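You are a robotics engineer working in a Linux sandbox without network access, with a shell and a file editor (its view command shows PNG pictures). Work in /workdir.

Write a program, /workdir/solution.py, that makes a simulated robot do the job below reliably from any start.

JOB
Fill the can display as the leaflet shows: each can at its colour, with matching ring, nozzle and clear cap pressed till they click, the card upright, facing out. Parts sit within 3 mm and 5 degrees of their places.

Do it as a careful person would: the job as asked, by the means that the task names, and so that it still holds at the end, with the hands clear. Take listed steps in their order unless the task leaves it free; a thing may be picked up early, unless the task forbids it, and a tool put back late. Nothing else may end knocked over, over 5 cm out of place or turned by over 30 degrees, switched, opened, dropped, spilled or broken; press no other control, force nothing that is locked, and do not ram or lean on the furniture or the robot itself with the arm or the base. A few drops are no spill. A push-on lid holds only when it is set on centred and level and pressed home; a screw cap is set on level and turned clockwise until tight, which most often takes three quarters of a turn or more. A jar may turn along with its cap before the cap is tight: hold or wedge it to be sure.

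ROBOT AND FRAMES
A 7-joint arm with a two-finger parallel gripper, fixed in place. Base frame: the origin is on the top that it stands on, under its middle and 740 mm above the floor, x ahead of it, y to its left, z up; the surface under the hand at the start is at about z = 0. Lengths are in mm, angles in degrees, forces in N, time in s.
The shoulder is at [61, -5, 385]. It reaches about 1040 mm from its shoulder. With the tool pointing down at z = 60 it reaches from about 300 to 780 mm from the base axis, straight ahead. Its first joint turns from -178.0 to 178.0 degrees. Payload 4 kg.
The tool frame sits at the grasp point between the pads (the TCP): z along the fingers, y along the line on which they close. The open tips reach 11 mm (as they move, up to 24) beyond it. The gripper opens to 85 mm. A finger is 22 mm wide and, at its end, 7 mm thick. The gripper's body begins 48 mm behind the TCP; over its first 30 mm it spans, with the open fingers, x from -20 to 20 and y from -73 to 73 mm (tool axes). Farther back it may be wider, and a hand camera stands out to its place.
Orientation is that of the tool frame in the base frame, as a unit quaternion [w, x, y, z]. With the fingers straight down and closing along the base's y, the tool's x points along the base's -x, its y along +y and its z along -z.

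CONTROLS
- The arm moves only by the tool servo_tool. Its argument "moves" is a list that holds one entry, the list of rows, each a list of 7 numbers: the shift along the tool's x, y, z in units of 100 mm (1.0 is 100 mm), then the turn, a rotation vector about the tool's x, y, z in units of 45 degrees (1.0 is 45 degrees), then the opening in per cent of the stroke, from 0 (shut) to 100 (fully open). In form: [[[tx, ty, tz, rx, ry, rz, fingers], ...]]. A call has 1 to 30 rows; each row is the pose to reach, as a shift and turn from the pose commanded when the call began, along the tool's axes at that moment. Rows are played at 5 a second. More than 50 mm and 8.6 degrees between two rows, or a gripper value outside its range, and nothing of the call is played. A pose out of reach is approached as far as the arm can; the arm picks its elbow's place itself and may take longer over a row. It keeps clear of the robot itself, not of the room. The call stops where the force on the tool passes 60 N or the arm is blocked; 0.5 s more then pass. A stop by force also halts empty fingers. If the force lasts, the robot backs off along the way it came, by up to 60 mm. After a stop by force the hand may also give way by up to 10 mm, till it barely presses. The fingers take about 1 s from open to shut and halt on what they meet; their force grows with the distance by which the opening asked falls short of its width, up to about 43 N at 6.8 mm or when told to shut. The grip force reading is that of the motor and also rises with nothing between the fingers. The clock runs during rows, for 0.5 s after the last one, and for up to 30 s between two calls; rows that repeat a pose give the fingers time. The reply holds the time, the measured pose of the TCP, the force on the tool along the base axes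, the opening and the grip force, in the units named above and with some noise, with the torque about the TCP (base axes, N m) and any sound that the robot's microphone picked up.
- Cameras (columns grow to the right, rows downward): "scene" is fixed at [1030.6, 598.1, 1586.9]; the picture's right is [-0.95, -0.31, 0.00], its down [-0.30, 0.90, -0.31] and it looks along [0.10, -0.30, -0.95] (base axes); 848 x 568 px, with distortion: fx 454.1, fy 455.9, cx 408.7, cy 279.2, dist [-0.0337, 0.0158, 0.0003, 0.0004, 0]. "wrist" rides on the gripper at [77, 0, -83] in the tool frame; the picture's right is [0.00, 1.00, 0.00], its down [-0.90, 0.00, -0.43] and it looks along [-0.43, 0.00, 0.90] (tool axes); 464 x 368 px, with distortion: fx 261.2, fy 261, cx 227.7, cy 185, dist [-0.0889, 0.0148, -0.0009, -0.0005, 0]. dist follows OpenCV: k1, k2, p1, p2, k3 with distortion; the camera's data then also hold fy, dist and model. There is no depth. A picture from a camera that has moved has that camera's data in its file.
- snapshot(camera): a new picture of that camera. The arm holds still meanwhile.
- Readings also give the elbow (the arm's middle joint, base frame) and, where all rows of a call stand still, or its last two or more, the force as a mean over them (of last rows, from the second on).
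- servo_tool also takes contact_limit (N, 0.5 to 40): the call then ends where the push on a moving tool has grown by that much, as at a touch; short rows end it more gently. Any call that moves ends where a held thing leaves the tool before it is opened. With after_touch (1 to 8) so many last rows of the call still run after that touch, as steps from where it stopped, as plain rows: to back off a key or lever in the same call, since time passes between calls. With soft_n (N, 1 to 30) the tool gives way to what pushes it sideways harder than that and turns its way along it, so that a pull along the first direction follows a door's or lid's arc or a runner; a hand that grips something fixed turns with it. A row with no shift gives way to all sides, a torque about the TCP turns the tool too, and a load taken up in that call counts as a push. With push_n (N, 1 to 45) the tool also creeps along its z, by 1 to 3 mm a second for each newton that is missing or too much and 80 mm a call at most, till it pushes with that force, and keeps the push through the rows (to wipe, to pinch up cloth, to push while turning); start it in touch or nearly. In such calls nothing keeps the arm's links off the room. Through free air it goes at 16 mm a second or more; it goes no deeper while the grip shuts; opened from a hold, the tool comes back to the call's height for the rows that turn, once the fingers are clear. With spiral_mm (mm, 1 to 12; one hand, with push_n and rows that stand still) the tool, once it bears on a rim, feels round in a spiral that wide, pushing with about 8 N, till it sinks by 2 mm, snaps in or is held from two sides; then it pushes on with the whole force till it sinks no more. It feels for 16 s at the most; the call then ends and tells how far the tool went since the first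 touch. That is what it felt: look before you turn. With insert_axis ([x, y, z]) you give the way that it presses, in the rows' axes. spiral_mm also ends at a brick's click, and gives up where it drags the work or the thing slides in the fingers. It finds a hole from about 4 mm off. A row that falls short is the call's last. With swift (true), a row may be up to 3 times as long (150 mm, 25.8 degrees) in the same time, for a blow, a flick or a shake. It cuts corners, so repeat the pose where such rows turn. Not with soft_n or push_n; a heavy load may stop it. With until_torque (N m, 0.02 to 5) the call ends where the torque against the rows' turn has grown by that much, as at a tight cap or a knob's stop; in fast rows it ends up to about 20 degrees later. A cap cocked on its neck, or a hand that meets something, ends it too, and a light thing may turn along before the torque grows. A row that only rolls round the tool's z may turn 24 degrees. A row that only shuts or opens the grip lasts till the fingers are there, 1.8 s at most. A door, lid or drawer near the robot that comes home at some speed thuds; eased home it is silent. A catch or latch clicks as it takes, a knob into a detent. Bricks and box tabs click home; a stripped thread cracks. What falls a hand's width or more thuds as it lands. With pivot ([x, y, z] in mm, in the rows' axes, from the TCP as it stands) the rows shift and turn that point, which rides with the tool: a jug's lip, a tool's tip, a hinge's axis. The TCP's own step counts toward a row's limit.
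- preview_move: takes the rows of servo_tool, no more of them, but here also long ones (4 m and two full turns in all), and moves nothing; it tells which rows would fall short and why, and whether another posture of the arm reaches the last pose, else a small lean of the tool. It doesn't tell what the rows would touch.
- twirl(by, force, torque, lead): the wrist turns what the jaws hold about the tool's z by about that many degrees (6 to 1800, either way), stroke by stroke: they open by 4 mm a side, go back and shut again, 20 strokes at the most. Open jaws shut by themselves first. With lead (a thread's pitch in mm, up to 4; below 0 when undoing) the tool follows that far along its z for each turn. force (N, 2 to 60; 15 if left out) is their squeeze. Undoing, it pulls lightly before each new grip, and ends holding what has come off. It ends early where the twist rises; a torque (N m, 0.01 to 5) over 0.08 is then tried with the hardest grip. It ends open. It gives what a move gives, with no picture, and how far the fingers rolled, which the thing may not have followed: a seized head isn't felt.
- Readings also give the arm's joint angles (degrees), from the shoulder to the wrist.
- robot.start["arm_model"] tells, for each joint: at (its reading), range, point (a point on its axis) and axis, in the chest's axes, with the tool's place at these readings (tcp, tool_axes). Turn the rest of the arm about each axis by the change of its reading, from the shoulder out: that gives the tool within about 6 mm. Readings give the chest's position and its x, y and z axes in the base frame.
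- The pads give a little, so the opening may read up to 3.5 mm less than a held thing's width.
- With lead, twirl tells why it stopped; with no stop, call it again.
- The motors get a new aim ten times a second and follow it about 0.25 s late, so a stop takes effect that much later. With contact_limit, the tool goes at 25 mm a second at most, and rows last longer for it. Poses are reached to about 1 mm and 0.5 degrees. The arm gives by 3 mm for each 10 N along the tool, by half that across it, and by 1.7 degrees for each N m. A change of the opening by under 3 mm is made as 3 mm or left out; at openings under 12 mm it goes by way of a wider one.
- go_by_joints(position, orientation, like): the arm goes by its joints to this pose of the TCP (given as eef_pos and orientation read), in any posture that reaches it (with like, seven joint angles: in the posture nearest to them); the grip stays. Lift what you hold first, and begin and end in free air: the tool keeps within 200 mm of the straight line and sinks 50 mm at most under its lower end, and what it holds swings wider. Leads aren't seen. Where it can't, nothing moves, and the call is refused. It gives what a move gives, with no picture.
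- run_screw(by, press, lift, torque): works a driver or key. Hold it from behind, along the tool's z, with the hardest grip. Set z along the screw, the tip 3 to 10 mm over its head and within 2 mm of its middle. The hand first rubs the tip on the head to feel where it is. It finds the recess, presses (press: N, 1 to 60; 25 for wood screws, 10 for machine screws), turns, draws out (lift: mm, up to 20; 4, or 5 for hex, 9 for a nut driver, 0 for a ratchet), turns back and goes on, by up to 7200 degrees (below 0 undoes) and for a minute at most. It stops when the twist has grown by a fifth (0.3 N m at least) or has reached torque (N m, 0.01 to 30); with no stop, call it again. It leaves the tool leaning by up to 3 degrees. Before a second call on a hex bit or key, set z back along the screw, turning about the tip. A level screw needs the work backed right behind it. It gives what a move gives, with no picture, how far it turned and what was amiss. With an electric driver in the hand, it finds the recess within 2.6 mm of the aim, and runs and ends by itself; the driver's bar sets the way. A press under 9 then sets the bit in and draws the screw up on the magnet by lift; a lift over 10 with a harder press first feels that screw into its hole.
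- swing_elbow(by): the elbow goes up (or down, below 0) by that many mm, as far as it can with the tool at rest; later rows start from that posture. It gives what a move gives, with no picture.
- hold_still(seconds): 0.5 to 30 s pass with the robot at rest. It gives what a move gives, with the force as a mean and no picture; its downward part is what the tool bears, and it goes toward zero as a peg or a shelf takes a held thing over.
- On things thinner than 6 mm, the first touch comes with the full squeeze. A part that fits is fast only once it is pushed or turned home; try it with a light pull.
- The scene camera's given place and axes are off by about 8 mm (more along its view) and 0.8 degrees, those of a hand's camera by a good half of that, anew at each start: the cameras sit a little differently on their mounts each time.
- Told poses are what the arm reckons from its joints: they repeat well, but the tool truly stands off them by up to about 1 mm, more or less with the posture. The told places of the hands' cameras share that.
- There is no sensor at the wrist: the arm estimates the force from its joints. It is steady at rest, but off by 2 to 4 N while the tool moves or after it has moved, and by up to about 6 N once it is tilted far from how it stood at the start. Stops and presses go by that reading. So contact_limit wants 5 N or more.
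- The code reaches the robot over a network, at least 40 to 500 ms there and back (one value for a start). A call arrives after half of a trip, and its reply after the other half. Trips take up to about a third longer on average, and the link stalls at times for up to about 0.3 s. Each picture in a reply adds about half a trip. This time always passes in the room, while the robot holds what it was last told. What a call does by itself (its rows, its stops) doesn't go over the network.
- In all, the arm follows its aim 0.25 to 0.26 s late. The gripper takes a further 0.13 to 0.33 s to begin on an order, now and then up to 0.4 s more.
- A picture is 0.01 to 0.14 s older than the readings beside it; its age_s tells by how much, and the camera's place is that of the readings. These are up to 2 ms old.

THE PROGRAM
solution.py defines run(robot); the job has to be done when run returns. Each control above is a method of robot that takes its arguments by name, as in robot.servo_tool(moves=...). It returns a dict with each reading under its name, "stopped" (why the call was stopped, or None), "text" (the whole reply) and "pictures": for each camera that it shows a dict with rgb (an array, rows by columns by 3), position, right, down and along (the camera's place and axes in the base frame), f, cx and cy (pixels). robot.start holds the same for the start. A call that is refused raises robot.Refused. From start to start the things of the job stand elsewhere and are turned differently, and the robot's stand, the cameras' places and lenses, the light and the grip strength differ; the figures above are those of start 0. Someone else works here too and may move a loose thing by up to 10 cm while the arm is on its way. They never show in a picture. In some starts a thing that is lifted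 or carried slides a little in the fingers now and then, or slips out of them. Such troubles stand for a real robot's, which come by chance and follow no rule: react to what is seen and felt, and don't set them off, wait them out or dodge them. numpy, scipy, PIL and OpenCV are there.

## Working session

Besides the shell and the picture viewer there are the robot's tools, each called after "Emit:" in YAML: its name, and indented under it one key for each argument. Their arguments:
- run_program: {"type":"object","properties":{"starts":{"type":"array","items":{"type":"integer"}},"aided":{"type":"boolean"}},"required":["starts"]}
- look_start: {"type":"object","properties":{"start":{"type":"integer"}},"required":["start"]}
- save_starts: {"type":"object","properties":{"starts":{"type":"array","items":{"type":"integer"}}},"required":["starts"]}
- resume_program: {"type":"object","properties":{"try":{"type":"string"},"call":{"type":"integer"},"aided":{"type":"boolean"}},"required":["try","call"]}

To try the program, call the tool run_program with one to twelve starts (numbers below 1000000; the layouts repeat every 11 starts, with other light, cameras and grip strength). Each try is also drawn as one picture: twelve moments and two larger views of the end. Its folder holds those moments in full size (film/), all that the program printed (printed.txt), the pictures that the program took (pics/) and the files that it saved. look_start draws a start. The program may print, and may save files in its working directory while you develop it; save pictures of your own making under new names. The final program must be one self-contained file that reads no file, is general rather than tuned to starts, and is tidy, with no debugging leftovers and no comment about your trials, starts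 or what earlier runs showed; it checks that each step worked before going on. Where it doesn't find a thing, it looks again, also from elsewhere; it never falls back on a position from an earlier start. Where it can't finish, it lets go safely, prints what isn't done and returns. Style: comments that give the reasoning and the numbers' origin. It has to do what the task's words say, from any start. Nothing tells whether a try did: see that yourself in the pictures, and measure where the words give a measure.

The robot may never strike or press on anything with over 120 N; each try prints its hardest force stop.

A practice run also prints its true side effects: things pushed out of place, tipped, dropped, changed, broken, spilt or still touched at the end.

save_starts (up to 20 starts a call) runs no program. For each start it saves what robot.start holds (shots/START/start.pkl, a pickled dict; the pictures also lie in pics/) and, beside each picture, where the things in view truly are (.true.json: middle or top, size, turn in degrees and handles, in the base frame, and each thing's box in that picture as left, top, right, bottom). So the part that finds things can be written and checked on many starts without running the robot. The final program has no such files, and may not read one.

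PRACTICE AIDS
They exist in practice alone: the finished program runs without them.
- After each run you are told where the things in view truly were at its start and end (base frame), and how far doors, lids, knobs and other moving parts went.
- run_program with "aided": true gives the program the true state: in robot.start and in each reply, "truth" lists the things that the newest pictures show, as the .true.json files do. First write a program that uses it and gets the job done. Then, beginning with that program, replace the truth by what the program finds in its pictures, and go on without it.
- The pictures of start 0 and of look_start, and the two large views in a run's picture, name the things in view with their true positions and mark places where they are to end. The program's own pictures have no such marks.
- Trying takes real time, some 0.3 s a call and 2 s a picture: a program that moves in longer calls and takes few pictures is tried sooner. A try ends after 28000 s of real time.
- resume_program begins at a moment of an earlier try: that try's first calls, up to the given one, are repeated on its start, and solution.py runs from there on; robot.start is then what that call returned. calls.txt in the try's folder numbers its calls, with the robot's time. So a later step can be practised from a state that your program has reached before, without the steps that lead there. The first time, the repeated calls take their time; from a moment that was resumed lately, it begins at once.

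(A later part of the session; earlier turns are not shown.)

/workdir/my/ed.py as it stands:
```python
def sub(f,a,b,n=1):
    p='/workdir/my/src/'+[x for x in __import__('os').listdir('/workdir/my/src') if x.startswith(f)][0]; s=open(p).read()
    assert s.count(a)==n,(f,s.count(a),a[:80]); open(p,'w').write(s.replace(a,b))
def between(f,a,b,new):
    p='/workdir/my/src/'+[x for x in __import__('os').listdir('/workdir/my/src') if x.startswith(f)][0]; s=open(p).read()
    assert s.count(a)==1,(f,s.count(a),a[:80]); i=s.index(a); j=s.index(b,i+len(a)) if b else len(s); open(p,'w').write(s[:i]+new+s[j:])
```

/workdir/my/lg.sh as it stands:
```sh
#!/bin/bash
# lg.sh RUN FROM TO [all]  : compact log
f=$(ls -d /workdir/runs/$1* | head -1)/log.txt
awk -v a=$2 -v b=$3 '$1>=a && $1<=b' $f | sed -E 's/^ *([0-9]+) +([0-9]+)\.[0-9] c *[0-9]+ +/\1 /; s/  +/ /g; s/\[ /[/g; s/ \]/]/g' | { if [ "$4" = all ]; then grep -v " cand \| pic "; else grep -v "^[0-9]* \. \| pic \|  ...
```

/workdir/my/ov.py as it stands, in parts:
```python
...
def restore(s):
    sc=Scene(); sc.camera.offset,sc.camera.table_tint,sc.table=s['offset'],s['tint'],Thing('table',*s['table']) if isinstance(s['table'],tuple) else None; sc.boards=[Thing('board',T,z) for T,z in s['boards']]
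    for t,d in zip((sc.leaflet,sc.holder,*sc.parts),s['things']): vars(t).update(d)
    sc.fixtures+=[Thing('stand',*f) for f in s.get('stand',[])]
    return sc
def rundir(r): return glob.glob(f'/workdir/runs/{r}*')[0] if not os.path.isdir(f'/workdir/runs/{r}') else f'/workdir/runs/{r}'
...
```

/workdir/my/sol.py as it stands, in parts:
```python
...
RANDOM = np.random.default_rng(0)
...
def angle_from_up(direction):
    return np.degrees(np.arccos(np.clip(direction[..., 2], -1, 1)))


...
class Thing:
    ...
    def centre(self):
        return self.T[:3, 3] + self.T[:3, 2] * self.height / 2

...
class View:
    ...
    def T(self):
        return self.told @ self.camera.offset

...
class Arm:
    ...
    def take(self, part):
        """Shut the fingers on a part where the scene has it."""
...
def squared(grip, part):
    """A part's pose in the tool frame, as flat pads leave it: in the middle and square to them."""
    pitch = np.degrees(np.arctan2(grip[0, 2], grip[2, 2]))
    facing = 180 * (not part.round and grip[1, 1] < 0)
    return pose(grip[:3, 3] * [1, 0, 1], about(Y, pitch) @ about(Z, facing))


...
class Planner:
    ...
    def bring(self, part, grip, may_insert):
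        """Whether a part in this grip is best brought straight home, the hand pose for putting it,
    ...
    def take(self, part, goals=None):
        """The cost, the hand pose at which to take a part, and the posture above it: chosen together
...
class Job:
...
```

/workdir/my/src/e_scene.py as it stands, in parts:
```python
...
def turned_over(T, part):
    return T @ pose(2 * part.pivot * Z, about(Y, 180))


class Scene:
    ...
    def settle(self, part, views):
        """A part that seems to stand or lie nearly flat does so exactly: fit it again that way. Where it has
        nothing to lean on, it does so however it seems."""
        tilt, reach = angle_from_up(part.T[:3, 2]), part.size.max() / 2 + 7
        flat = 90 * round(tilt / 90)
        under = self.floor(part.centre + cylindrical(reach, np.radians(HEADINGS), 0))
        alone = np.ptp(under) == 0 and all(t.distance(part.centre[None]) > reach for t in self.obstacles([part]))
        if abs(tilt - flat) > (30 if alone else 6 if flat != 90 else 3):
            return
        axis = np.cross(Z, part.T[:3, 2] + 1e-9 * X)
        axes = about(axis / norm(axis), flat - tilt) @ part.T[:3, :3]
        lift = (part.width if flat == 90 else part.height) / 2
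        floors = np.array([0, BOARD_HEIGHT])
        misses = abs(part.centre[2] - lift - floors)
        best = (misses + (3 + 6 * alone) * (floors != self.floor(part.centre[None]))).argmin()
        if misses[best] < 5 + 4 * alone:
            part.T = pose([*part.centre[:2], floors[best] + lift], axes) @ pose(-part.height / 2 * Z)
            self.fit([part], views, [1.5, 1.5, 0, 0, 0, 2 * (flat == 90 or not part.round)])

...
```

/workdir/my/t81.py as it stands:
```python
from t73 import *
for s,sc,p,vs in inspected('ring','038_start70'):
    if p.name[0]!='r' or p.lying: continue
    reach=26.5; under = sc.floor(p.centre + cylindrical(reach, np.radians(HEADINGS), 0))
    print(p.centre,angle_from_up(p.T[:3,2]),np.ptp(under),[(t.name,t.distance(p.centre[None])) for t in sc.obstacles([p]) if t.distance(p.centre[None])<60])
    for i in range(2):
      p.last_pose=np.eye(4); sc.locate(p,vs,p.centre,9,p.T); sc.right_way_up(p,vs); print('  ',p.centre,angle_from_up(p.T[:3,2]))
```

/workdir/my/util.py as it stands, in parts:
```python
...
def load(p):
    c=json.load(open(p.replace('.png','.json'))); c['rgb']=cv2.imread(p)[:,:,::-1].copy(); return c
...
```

```bash
cd /workdir/my; cat > e39.py <<'E'
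from ed import *
sub('e',"""Where it has
        nothing to lean on, it does so however it seems.\"\"\"""","""It must do so, however
        it seems, where it has nothing to lean on or would reach into the table.\"\"\"""")
sub('e',"""        if abs(tilt - flat) > (30 if alone else 6 if flat != 90 else 3):
""","""        if abs(tilt - flat) > (30 if alone or part.bottom < -3 else 6 if flat != 90 else 3):
""")
E
python e39.py; python t81.py | tail -2; cat > t82.py <<'E'
from ov import *
class R: pass
def mkjob(d,n):
    S=pickle.load(open(d+'/states.pkl','rb')); st=S[max(k for k in S if k<=n)]
    r=R(); r.start=dict(orientation=[0,0,1,0],eef_pos=[500,0,300],force=[0,0,0],opening=85,**{'joint angles':[0,30,0,90,0,60,0]})
    j=Job(r); sc=restore(st); j.scene=j.arm.scene=j.planner.scene=sc; j.arm.unknown_below=0
    return j
def lean(T): return 'lean%.0f head%.0f'%(angle_from_up(-T[:3,2]),np.degrees(np.arctan2(T[1,1],T[0,1]))-90)
def chain(j,p,noise=.7):
    for k in range(5):
        t=time.time(); c,tool,above=j.planner.take(p)
        if tool is None: print('   NO PLAN'); return
        may=not p.needs_standing
        grip=squared(inv(tool)@p.T,p); grip[[0,2],3]+=RANDOM.normal(0,noise,2); p.T=None; j.arm.load,j.arm.grip=p,grip
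        home,t2,_=j.planner.bring(p,grip,may); j.arm.load=None
        p.T=t2@grip
        print('   c%.1f'%c,lean(tool),'->',lean(t2),p.centre,'t%.0f'%angle_from_up(p.T[:3,2]),home,'%.1fs'%(time.time()-t))
        if home: return
if __name__=='__main__':
  for s,n,name,near in [(74,215,'yellow ring',None),(72,260,'yellow ring',None),(73,649,'cap',(450,-200)),(71,760,'cap',(389,163)),(65,342,'yellow ring',None)]:
    j=mkjob(rundir(f'038_start{s}'),n)
    ps=[p for p in j.scene.parts if p.name==name and p.T is not None]; p=min(ps,key=lambda p:norm(p.centre[:2]-(near or 0)))
    if not p.toppled and name!='cap': p.T=turned_over(p.T,p)
    print(s,p.centre,angle_from_up(p.T[:3,2])); chain(j,p)
E
python t82.py
```

```text
   [454.  -28.5   6. ] 180.0
   [454.  -28.5   6. ] 180.0
74 [ 430.9 -440.8    6. ] 179.99999914622634
   c15.3 lean50 head-221 -> lean40 head-5 [ 430.  -440.    19.5] t90 False 7.3s
   c7.6 lean30 head-185 -> lean60 head-215 [ 430. -440.    6.] t0 False 0.1s
   c0.3 lean0 head-230 -> lean0 head-172 [684.4  81.3 118.5] t0 True 0.1s
72 [379.4 468.9   6. ] 179.99999829245272
   c15.0 lean50 head-142 -> lean40 head-198 [450.  200.   19.5] t90 False 10.5s
   c10.5 lean42 head-198 -> lean50 head-198 [450. 200.   6.] t0 False 0.5s
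   c0.5 lean0 head-153 -> lean0 head-142 [399.3 306.4 118.5] t0 True 0.1s
73 [ 449.9 -200.1   19.5] 180.0
   c15.0 lean50 head-159 -> lean40 head-162 [ 450.  -200.    23.2] t90 False 29.4s
   c7.0 lean50 head-162 -> lean40 head-154 [470.  200.   19.5] t0 False 0.4s
   c0.2 lean0 head-154 -> lean0 head-139 [331.3 247.8 128. ] t0 True 0.1s
71 [388.6 163.4  27.5] 0.0Traceback (most recent call last):
  File "/workdir/my/t82.py", line 24, in <module>
    print(s,p.centre,angle_from_up(p.T[:3,2])); chain(j,p)
                                                ~~~~~^^^^^
  File "/workdir/my/t82.py", line 11, in chain
    t=time.time(); c,tool,above=j.planner.take(p)
                                ~~~~~~~~~~~~~~^^^
  File "/workdir/my/sol.py", line 1612, in take
    poses = goal(part)
  File "/workdir/my/sol.py", line 1525, in seat_poses
    return self.scene.home(part) @ pose(part.short * Z, turns)
           ~~~~~~~~~~~~~~~^^^^^^
  File "/workdir/my/sol.py", line 777, in home
    return self.holder.T @ part.seat
                           ^^^^^^^^^
  File "/workdir/my/sol.py", line 237, in seat
    return pose([POCKET_X[self.pocket], 18, self.seat_z])
                 ~~~~~~~~^^^^^^^^^^^^^
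KeyError: None
```

```bash
cd /workdir/my; W=170 ./lg.sh 038_start71 660 730 | grep -v "gripfit\|display" | head -30;  grep " pic " /workdir/runs/038_start71/log.txt | awk '$1>690 && $1<730{printf $1" "}'; python ov.py 038_start71 700-730 3
```

```text
673 = cap [144.1 2. 23.2] t90 y160 ERR [-244.9 -161. -4.8] tilt 90/0 pres [0.85, 0.95, 0.47, 0.84]
673 !! TROUBLE the hand finds no room to take the cap
673 > pick cap
674 > inspect cap
692 = cap [144.2 2.2 23.2] t90 y157 ERR [-244.8 -160.8 -4.8] tilt 90/0 pres [0.88, 0.96, 0.77, 0.47]
692 !! TROUBLE the hand finds no room to take the cap
692 > pick cap
693 > inspect cap
713 = cap [144.1 2.2 23.2] t90 y158 ERR [-244.9 -160.8 -4.8] tilt 90/0 pres [0.84, 0.95, 0.79, 0.51]
713 !! TROUBLE the hand finds no room to take the cap
713 > pick cap
714 > inspect cap
730 = cap [144. 2.1 23.2] t90 y160 ERR [-245. -160.9 -4.8] tilt 90/0 pres [0.84, 0.95, 0.5, 0.85]
730 !! TROUBLE the hand finds no room to take the cap
730 > pick cap
692 697 703 709 713 718 724 726 
```

View /workdir/my/a.png

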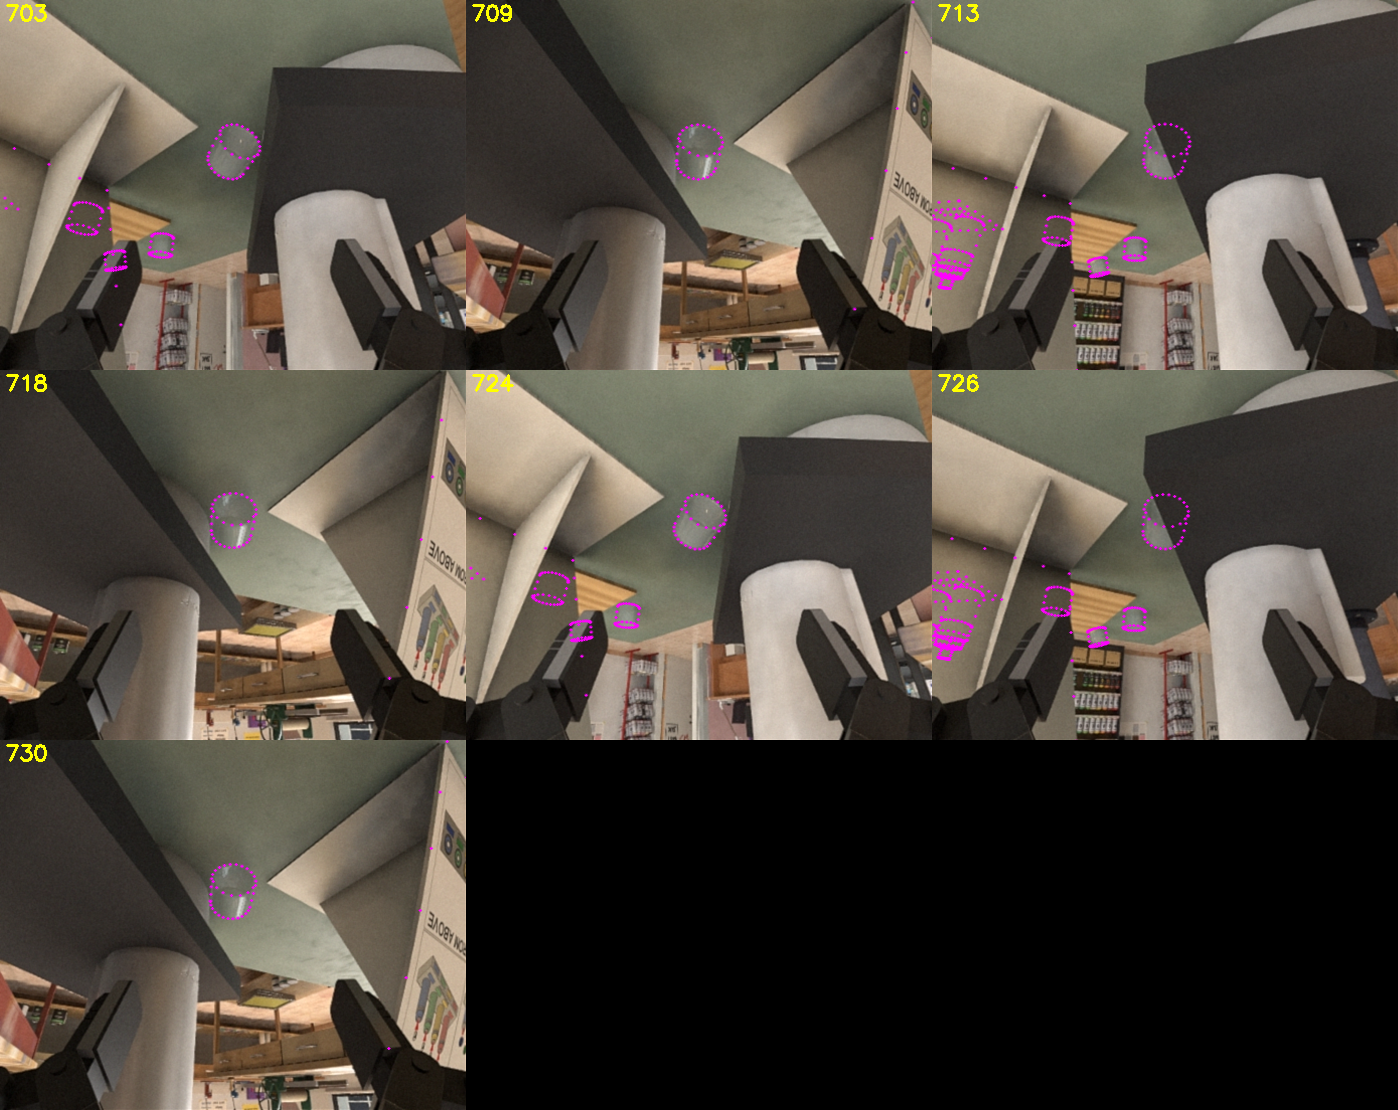

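```bash
cd /workdir/my; for f in /workdir/runs/03[78]*; do awk -v s=${f: -2} '/ bring | put /{b=$0} / grip /{g=$0} /> set_down/{sd=1; n=$NF} /ARRANGED/{a=$0} / = /{ if(sd && $0 ~ / t(8[0-9]|9[0-9]) /) {print s, n, substr($0,index($0," = "),48)}; sd=0}' $f/log.txt; done | wc -l;  W=170 ./lg.sh 038_start71 590 660 all | grep -v "gripfit\|display" | awk '/ARRANGE cap/{p=1} p' | grep -v "go_by" | head -50; W=170 ./lg.sh 038_start75 711 860 all | grep -v "gripfit\|display\|go_by" | head -70
```

```text
31
614 #### ARRANGE cap
615 . servo 2 [732.2 53.8 203.4] F [1.4 0.2 -0.9] op 85.3 g 0.1 q 
615 > inspect cap
622 = cap [243.9 146.2 19.5] t0 y-0 ERR [-145.1 -16.8 -8.5] tilt 0/0 pres [0.74, 0.89]
623 . servo 2 [308.8 163.2 137.5] F [1. 0.9 -0.2] op 62.3 g 0.0 q 
625 . servo 4 [251.3 151.7 47.] F [0.3 1.4 -0.3] op 62.3 g 0.1 q 
626 . servo 6 T [251.1 151.6 35.5] F [0.1 1.1 -0.2] op 62.3 g 0.1 q 
627 . servo 3 [251.2 151.6 35.6] F [0. 1.1 -0.2] op 62.3 g 0.2 q 
628 . servo 2 [251.2 151.7 35.6] F [-0. 1.2 -0.1] op 46.1 g 28.3 q 
628 took [21.3 -0. 30.] pitch -130.2
629 . servo 5 [250.6 152.2 125.6] F [0.6 0.6 -1.7] op 46.1 g 28.9 q 
630 #### PART cap red
630 > pick cap
631 . servo 2 [251.7 151.4 245.9] F [0.8 0.8 -1.1] op 85.3 g 0.0 q 
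631 > inspect cap
631 > search cap
637 find ['cap [432. 406. 26.4] t16 y2 ERR [0. 0. 0.4] tilt 16/20', 'cap [295.6 313. 19.5] t0 y1 ERR [-0.4 0. -0.5] tilt 0/0', 'cap [142.3 2.5 24.6] t3 y1 ERR [-246.7 -16
656 = cap [144.2 2.5 23.2] t90 y159 ERR [-244.8 -160.5 -4.8] tilt 90/0 pres [0.87, 0.96, 0.83, 0.45]
656 !! TROUBLE the hand finds no room to take the cap
656 > pick cap
657 . servo 2 [113.5 -110.3 183.5] F [-0.3 0. -0.5] op 85.3 g 0.0 q 
657 > inspect cap
711 #### ARRANGE cap
712 . servo 2 [507.7 45.2 204.] F [1. 0.3 -0.2] op 85.1 g 0.1 q 
712 > inspect cap
717 = cap [219. 174.8 19.5] t0 y-1 ERR [39. -169.2 -0.5] tilt 0/0 pres [0.87, 0.84]
718 . servo 2 [228. 205.5 107.6] F [1.3 -2.2 0.7] op 62.4 g 0.0 q 
720 . servo 4 [226.1 180.6 47.2] F [0.1 -1.7 0.2] op 62.4 g 0.0 q 
721 . servo 6 T [225.7 180.5 35.5] F [0. -1.5 0.6] op 62.4 g 0.0 q 
722 . servo 3 [225.7 180.5 35.5] F [0.1 -1.5 0.7] op 62.4 g 0.0 q 
723 . servo 2 [225.7 180.6 35.6] F [0.1 -1.4 0.8] op 45.6 g 38.7 q 
723 took [21.6 -0. 29.7] pitch -130.0
724 . servo 5 [225.8 180.6 125.7] F [1.2 -1.4 -1.3] op 45.6 g 38.6 q 
726 > set_down cap
727 . servo 5 [264.5 525. 53.6] F [1.8 0.5 -0.] op 45.6 g 38.8 q 
728 . servo 10 T [264.6 525.3 31.4] F [1.9 -0.5 0.9] op 45.6 g 38.9 q stopped in row 9: the force on the tool changed by as much as was asked; the commanded pose now lies
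729 . servo 2 [264.6 525.3 31.3] F [2. -0.2 0.6] op 58.9 g 0.1 q 
730 . servo 4 [264.8 525.1 96.1] F [2.2 0.5 -0.4] op 58.9 g 0.1 q 
731 . servo 2 [264.8 525.1 96.1] F [2.2 0.5 -0.4] op 85.1 g 0.1 q 
731 > inspect cap
741 = cap [271.3 539.5 23.2] t90 y-21 ERR [-120.7 68.5 -4.8] tilt 90/0 pres [0.96, 0.93, 0.91, 0.82]
741 ARRANGED cap [271.3 539.5 23.2] t90 y-21 ERR [-120.7 68.5 -4.8] tilt 90/0
741 #### PART cap red
741 > pick cap
742 . servo 2 [271.2 510.2 112.3] F [1. -0.3 -0.6] op 85.1 g 0.0 q 
742 > inspect cap
742 > search cap
748 find ['cap [271.4 539.7 23.2] t90 y-22 ERR [-120.6 68.7 -4.8] tilt 90/0', 'cap [392. 470.1 27.5] t0 y3 ERR [-0. -0.9 -0.5] tilt 0/0', 'cap [179.8 343.6 19.5] t0 y1 ER
759 = cap [272. 540.8 23.2] t90 y157 ERR [-120. 69.8 -4.8] tilt 90/0 pres [0.9, 0.98, 0.88, 0.93]
759 take c12.8 [272.8 542.7 42.2] lean10 head-113 q [69. 52. 0. 89. 1. 29. -3.]
760 . servo 2 [271.7 510. 112.1] F [1.4 -0.6 0.1] op 62.4 g 0.1 q 
762 place cap [271.3 539.8 23.2] t90 y157 ERR [-120.7 68.8 -4.8] tilt 90/0 pres 0.82 1.00
763 . servo 3 [271.9 541.9 91.5] F [1.8 -0.2 -1.] op 62.4 g 0.1 q 
764 . servo 15 T [272. 541.7 41.8] F [2.1 -0.5 -0.2] op 62.4 g 0.1 q 
765 place cap [271.6 540. 23.2] t90 y157 ERR [-120.4 69. -4.8] tilt 90/0 pres 0.75 1.00
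766 . servo 3 [272. 541.6 41.7] F [2.1 -0.6 -0.1] op 62.4 g 0.0 q 
767 . servo 2 [272.6 542.1 42.1] F [1.9 -0.2 -0.1] op 45.6 g 39.4 q 
767 took [-24.7 -0. 14.9] pitch 80.2
768 . servo 4 [272.2 541.8 111.4] F [1.6 0.2 -0.1] op 45.6 g 39.0 q 
768 > deliver cap False
768 bring False [548.9 282. 42.1] lean10 head-60 q [25. 53. 0. 80. -13. 49. 104.]
771 grip [-24.7 -0. 14.9] pitch 80.2 cap [549.7 280. 102.2] t90 y-44 ERR [157.7 -191. 74.2] tilt 90/0
771 > set_down cap
772 . servo 5 [549. 281.6 64.2] F [2. -0.5 -0.1] op 45.6 g 38.9 q 
773 . servo 10 T [549.1 282. 41.7] F [0.9 -0.3 0.9] op 45.6 g 38.3 q stopped in row 9: the force on the tool changed by as much as was asked; the commanded pose now lies 
774 . servo 2 [549. 282. 41.7] F [1.3 -0.3 0.3] op 58.4 g 0.0 q 
775 . servo 4 [549.1 282.1 95.9] F [1.2 -0.4 -1.6] op 58.4 g 0.1 q 
775 > pick cap
776 . servo 2 [549.1 282.1 95.9] F [1.2 -0.4 -1.6] op 85.1 g 0.2 q 
776 > inspect cap
787 = cap [550. 282.1 23.2] t90 y-149 ERR [158. -188.9 -4.8] tilt 90/0 pres [0.58, 0.92, 0.79, 0.89]
787 take c6.9 [543.5 293.2 28.4] lean40 head-59 q [51. 66. 0. 70. 41. 66. 45.]
788 . servo 2 [547.3 269. 116.6] F [1.2 -1.4 1.1] op 62.4 g 0.1 q 
792 !! TROUBLE the cap is no longer where it was
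793 . servo 2 [543.2 293.3 91.5] F [2.5 -2.1 1.9] op 62.4 g 0.2 q 
793 > pick cap
794 . servo 2 [543.2 293.3 91.4] F [2.5 -2.1 1.9] op 85.1 g 0.0 q 
794 > inspect cap
804 = cap [550.8 280. 24.2] t94 y-152 ERR [158.8 -191. -3.8] tilt 94/0 pres [0.51, 0.86, 0.63, 0.86]
804 take c7.1 [544.6 291.6 28.6] lean44 head-62 q [51. 68. 0. 66. 42. 72. 43.]
805 . servo 2 [542.4 249.9 113.1] F [0.5 0. -0.3] op 62.4 g 0.1 q 
809 place cap [550.5 281.8 24.2] t94 y-153 ERR [158.5 -189.2 -3.8] tilt 94/0 pres 0.67 1.00
810 . servo 3 [544.6 293.6 93.4] F [2.9 -1.9 1.3] op 62.4 g 0.0 q 
811 . servo 19 T [544.5 292.7 27.9] F [2.3 -1.3 2.2] op 62.4 g 0.1 q 
812 place cap [548.5 283. 24.2] t94 y-155 ERR [156.5 -188. -3.8] tilt 94/0 pres 0.47 1.00
813 . servo 3 [542.8 295.1 28.6] F [2.9 -1.1 2.1] op 62.4 g 0.0 q 
814 . servo 2 [542.8 295.3 28.8] F [2.9 -1. 2.2] op 46.1 g 38.5 q 
814 took [-21.6 -0. 25.1] pitch 130.0
815 . servo 4 [543.3 294.9 88.7] F [2.1 -1. 2.6] op 46.1 g 38.6 q 
815 > deliver cap False
815 bring False [268. 535. 32.7] lean50 head-111 q [69. 55. 0. 126. -0. -52. 0.]
818 !! TROUBLE the cap slipped out of the fingers
```

```bash
cd /workdir/my && cat mode.txt && wc -l src/*.py && cat build.py && cat src/z_debug.py
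```

```text
full
    91 src/a_geometry.py
   338 src/b_things.py
    91 src/c_armmodel.py
   224 src/d_vision.py
   412 src/e_scene.py
   231 src/f_arm.py
   300 src/g_plan.py
   571 src/h_job.py
   122 src/z_debug.py
    26 src/z_exp1.py
    38 src/z_exp2.py
    36 src/z_exp3.py
    29 src/z_exp4.py
  2509 total
import glob,sys
fs=sorted(glob.glob('/workdir/my/src/[a-y]_*.py')); s=''.join(open(f).read() for f in fs)
open('/workdir/my/sol.py','w').write(s)
if len(sys.argv)>1:
    if sys.argv[1]!='final': s+='\n\n'+''.join(open(f'/workdir/my/src/z_{n}.py').read() for n in sys.argv[1:])
    open('/workdir/solution.py','w').write(s)
# ===== development only =====
import os, pickle, time, traceback
np.set_printoptions(suppress=True, precision=1, linewidth=200)
cv2.setNumThreads(1)
_MAXT=12
_MODE=open('/workdir/my/mode.txt').read().split()
class _D: troubles=0; calls=0; t=0; depth=0; truth=None; states={}; job=None; f=None; pic=0; cands=[]
def log(*a):
    if _D.f is None: _D.f=open('log.txt','a')
    print('%4d %6.1f c%4.0f '%(_D.calls,_D.t,time.process_time())+' '*_D.depth, *a, file=_D.f, flush=True)
class _Robot:
    def __init__(s, r): s._r=r; s.start=r.start; s.Refused=r.Refused
    def __getattr__(s, n):
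        def call(**k):
            try: r=getattr(s._r,n)(**k)
            except s.Refused as e:
                _D.calls+=1; log('REFUSED',n,e); raise
            _D.calls+=1; _D.t=r.get('time',_D.t)
            if r.get('truth') is not None and n=='snapshot': _D.truth=r['truth']
            if n=='snapshot': _D.pic=_D.calls; log('pic',_D.calls)
            else:
                log('.',n[:5],len(k['moves'][0]) if 'moves' in k else '', 'T' if 'contact_limit' in k else '',np.array(r['eef_pos']),'F',np.array(r.get('mean force',r['force'])),'op',r['opening'],'g',r['gripper_force'],
                    'q',np.round(r['joint angles']).astype(int) if n[0]=='g' else '', r['stopped'] or '', r.get('heard') or '')
            return r
        return call
def _name(n):
    for a,b in ((' pocket',''),(' colour',''),('spray ',''),('clear over',''),('can display ',''),('display ','')): n=n.replace(a,b)
    return n
def _true(p,T=None):
    if _D.truth is None: return ''
    T=p.T if T is None else T
    if T is None: return 'lost'
    tr=_D.truth; 
    if isinstance(tr,dict): tr=tr.get('things') or [t for v in tr.values() for t in (v['things'] if isinstance(v,dict) else v)]
    c=[t for t in tr if _name(t['name'])==p.name]
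    if not c: return 'nt'
    ce=T[:3,3]+T[:3,2]*p.height/2
    t=min(c,key=lambda t:norm(ce-t['centre']))
    dy='' if p.round else ' dyaw%.1f'%((np.degrees(np.arctan2(T[1,0],T[0,0]))-t['yaw']+180)%360-180)
    return 'ERR %s tilt %.0f/%.0f%s'%(ce-t['centre'],angle_from_up(T[:3,2]),t.get('tilt',0),dy)
def _desc(p,T=None):
    T=p.T if T is None else T
    if T is None: return p.name+' None'
    return '%s %s t%.0f y%.0f %s'%(p.name,T[:3,3]+T[:3,2]*p.height/2,angle_from_up(T[:3,2]),np.degrees(np.arctan2(T[1,0],T[0,0])),_true(p,T))
def _wrap(cls,name,after=None,enter=True):
    if not hasattr(cls,name): return
    f=getattr(cls,name)
    def g(self,*a,**k):
        if enter: log('>',name,*[x.name if isinstance(x,Thing) else x for x in a if isinstance(x,(Thing,str,int,float))]); _D.depth+=1
        try: r=f(self,*a,**k)
        except Trouble as e:
            if not hasattr(e,'told'):
                e.told=1; log('!! TROUBLE',e); _D.troubles+=1
                if _D.troubles==_MAXT: raise RuntimeError('too many troubles')
            raise
        except Exception as e:
            if not hasattr(e,'told'): e.told=1; log('!! EXC',traceback.format_exc())
            raise
        finally: _D.depth-=enter
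        if after: after(self,r,*a)
        return r
    setattr(cls,name,g)
def _snap(sc):
    return dict(stand=[(f.T,tuple(f.size)) for f in sc.fixtures[3:]],offset=sc.camera.offset,tint=copy.copy(sc.camera.table_tint),table=sc.table and (sc.table.T,tuple(sc.table.size)),boards=[(b.T,tuple(b.size)) for b in sc.boards],
                things=[{k:copy.deepcopy(v) for k,v in vars(t).items() if k!='original'} for t in (sc.leaflet,sc.holder,*sc.parts)])
def _restore(sc,s):
    sc.fixtures+=[Thing('stand',*f) for f in s.get('stand',[])]
    sc.camera.offset,sc.camera.table_tint,sc.table=s['offset'],s['tint'],Thing('table',*s['table']); sc.boards=[Thing('board',T,z) for T,z in s['boards']]
    for t,d in zip((sc.leaflet,sc.holder,*sc.parts),s['things']): vars(t).update(d)
def _fit(sc,r,things,views,*a):
    s=_snap(sc)
    for v in views[-3:]: _D.states[v.n]=dict(s,opening=v.opening,subject=things[0].name,held=[(h.name,h.T) for h in v.held])
def _look(arm,v): v.n=_D.pic; _D.states[v.n]=dict(_snap(arm.scene),opening=v.opening,subject=None,held=[(h.name,h.T) for h in v.held])
def _dump(): pickle.dump(_D.states,open('states.pkl','wb'))
def _lean(T): return 'lean%.0f head%.0f'%(angle_from_up(-T[:3,2]),np.degrees(np.arctan2(T[1,1],T[0,1]))-90)
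_wrap(Scene,'fit',_fit,False); _wrap(Arm,'look',_look,False)
_wrap(Scene,'calibrate',lambda s,r,*a:log('offset',s.camera.offset[:3,3],turn_between(np.eye(4),s.camera.offset),_desc(s.holder)),False)
_wrap(Scene,'find',lambda s,r,p,*a:log('find',[_desc(q) for q in s.parts if q.name==p.name and not q.seated]),False)
_wrap(Scene,'locate',None,False)
Scene.report_candidate=lambda s,p,pl,score,pr,vi: pr>.3 and log('   cand',p.name,p.centre.round(),'t%.0f s%.0f p%.2f v%.1f'%(angle_from_up(p.T[:3,2]),score,pr,vi))
Scene.report_merit=lambda s,m: log('leaflet',m*100,s.leaflet.T[:2,3])
_wrap(Job,'see_card_home',lambda j,r,*a:log('card home',r,_desc(j.scene.card),(inv(j.scene.home(j.scene.card))@j.scene.card.T)[:3,3]))
Job.report_grip=lambda j,P,sc,v: log('gripfit',' | '.join('%s p%.0f s%s'%((inv(P[0])@T)[[0,2],3],turn_between(P[0],T)[1],s.round()) for T,s in zip(P,sc.T)))
for n in 'survey sweep search find_again pick deliver set_down regrip_card insert leave press_home withdraw drag_card turn_card tip_card_up lay_card_down'.split(): _wrap(Job,n)
_wrap(Job,'lead_card_in',lambda j,r,*a:log('led',r))
_wrap(Job,'inspect',lambda j,r,p:log('=',_desc(p),'pres',[round(float(j.scene.presence(p,[v])[0]),2) for v in r]))
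_wrap(Job,'check_place',lambda j,r,p,v:log('place',_desc(p),'pres %.2f %.2f'%j.scene.presence(p,v[-1:])),False)
_wrap(Job,'check_grip',lambda j,r,v:log('grip',j.arm.grip[:3,3],'pitch %.1f'%np.degrees(np.arctan2(j.arm.grip[0,2],j.arm.grip[2,2])),_desc(j.arm.load,v.tool@j.arm.grip)),False)
_wrap(Job,'check_display',lambda j,r,v:log('display',r,_desc(j.scene.holder),'pres %.2f %.2f'%j.scene.presence(j.scene.holder,v[-1:])),False)
_wrap(Planner,'take',lambda s,r,p,*a:a or r[1] is None or log('take c%.1f'%r[0],r[1][:3,3],_lean(r[1]),'q',r[2].round()),False)
_wrap(Planner,'bring',lambda s,r,p,*a:log('bring',r[0],r[1][:3,3],_lean(r[1]),'q',r[2].round()),False)
_wrap(Arm,'take',lambda s,r,p:log('took',s.grip[:3,3],'pitch %.1f'%np.degrees(np.arctan2(s.grip[0,2],s.grip[2,2]))),False)
_wrap(Arm,'press',lambda s,r,*a:log('pressed',r),False)
_fp=Job.fit_part
def _fit_part(j,p):
    if p.seated: return
    pickle.dump(dict(_snap(j.scene),asked=j.arm.asked),open('ck_%d.pkl'%_D.calls,'wb')); _dump()
    log('#### PART',p.name,p.pocket); _fp(j,p)
Job.fit_part=_fit_part
def _report(j):
    for p in j.scene.known([j.scene.leaflet]): log('SURVEY',_desc(p))
    log('SURVEY lost',[p.name for p in j.scene.parts if p.T is None])
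_wrap(Job,'survey',lambda j,r:_report(j),False)
if 'survey' in _MODE:
    def _fill(j):
        j.survey(); _dump()
        for p in j.scene.parts[3:]:
            try: j.inspect(p)
            except Trouble: pass
    Job.fill=_fill
_run=run
def run(robot):
    r=_Robot(robot); _D.t=robot.start['time']
    if robot.start['time']>1:
        path=min((l.split() for l in open('/workdir/my/resume.txt') if l.strip()),key=lambda l:abs(float(l[1])-robot.start['time']))[0]; _D.calls=int(path.split('_')[-1][:-4])
        def survey(j):
            s=pickle.load(open(path,'rb')); _restore(j.scene,s); j.arm.asked=s['asked']; j.arm.unknown_below=0
        Job.survey=survey
    try: _run(r)
    except Exception:
        log(traceback.format_exc()); print(traceback.format_exc()[-200:])
    finally: _dump(); log('END')
```

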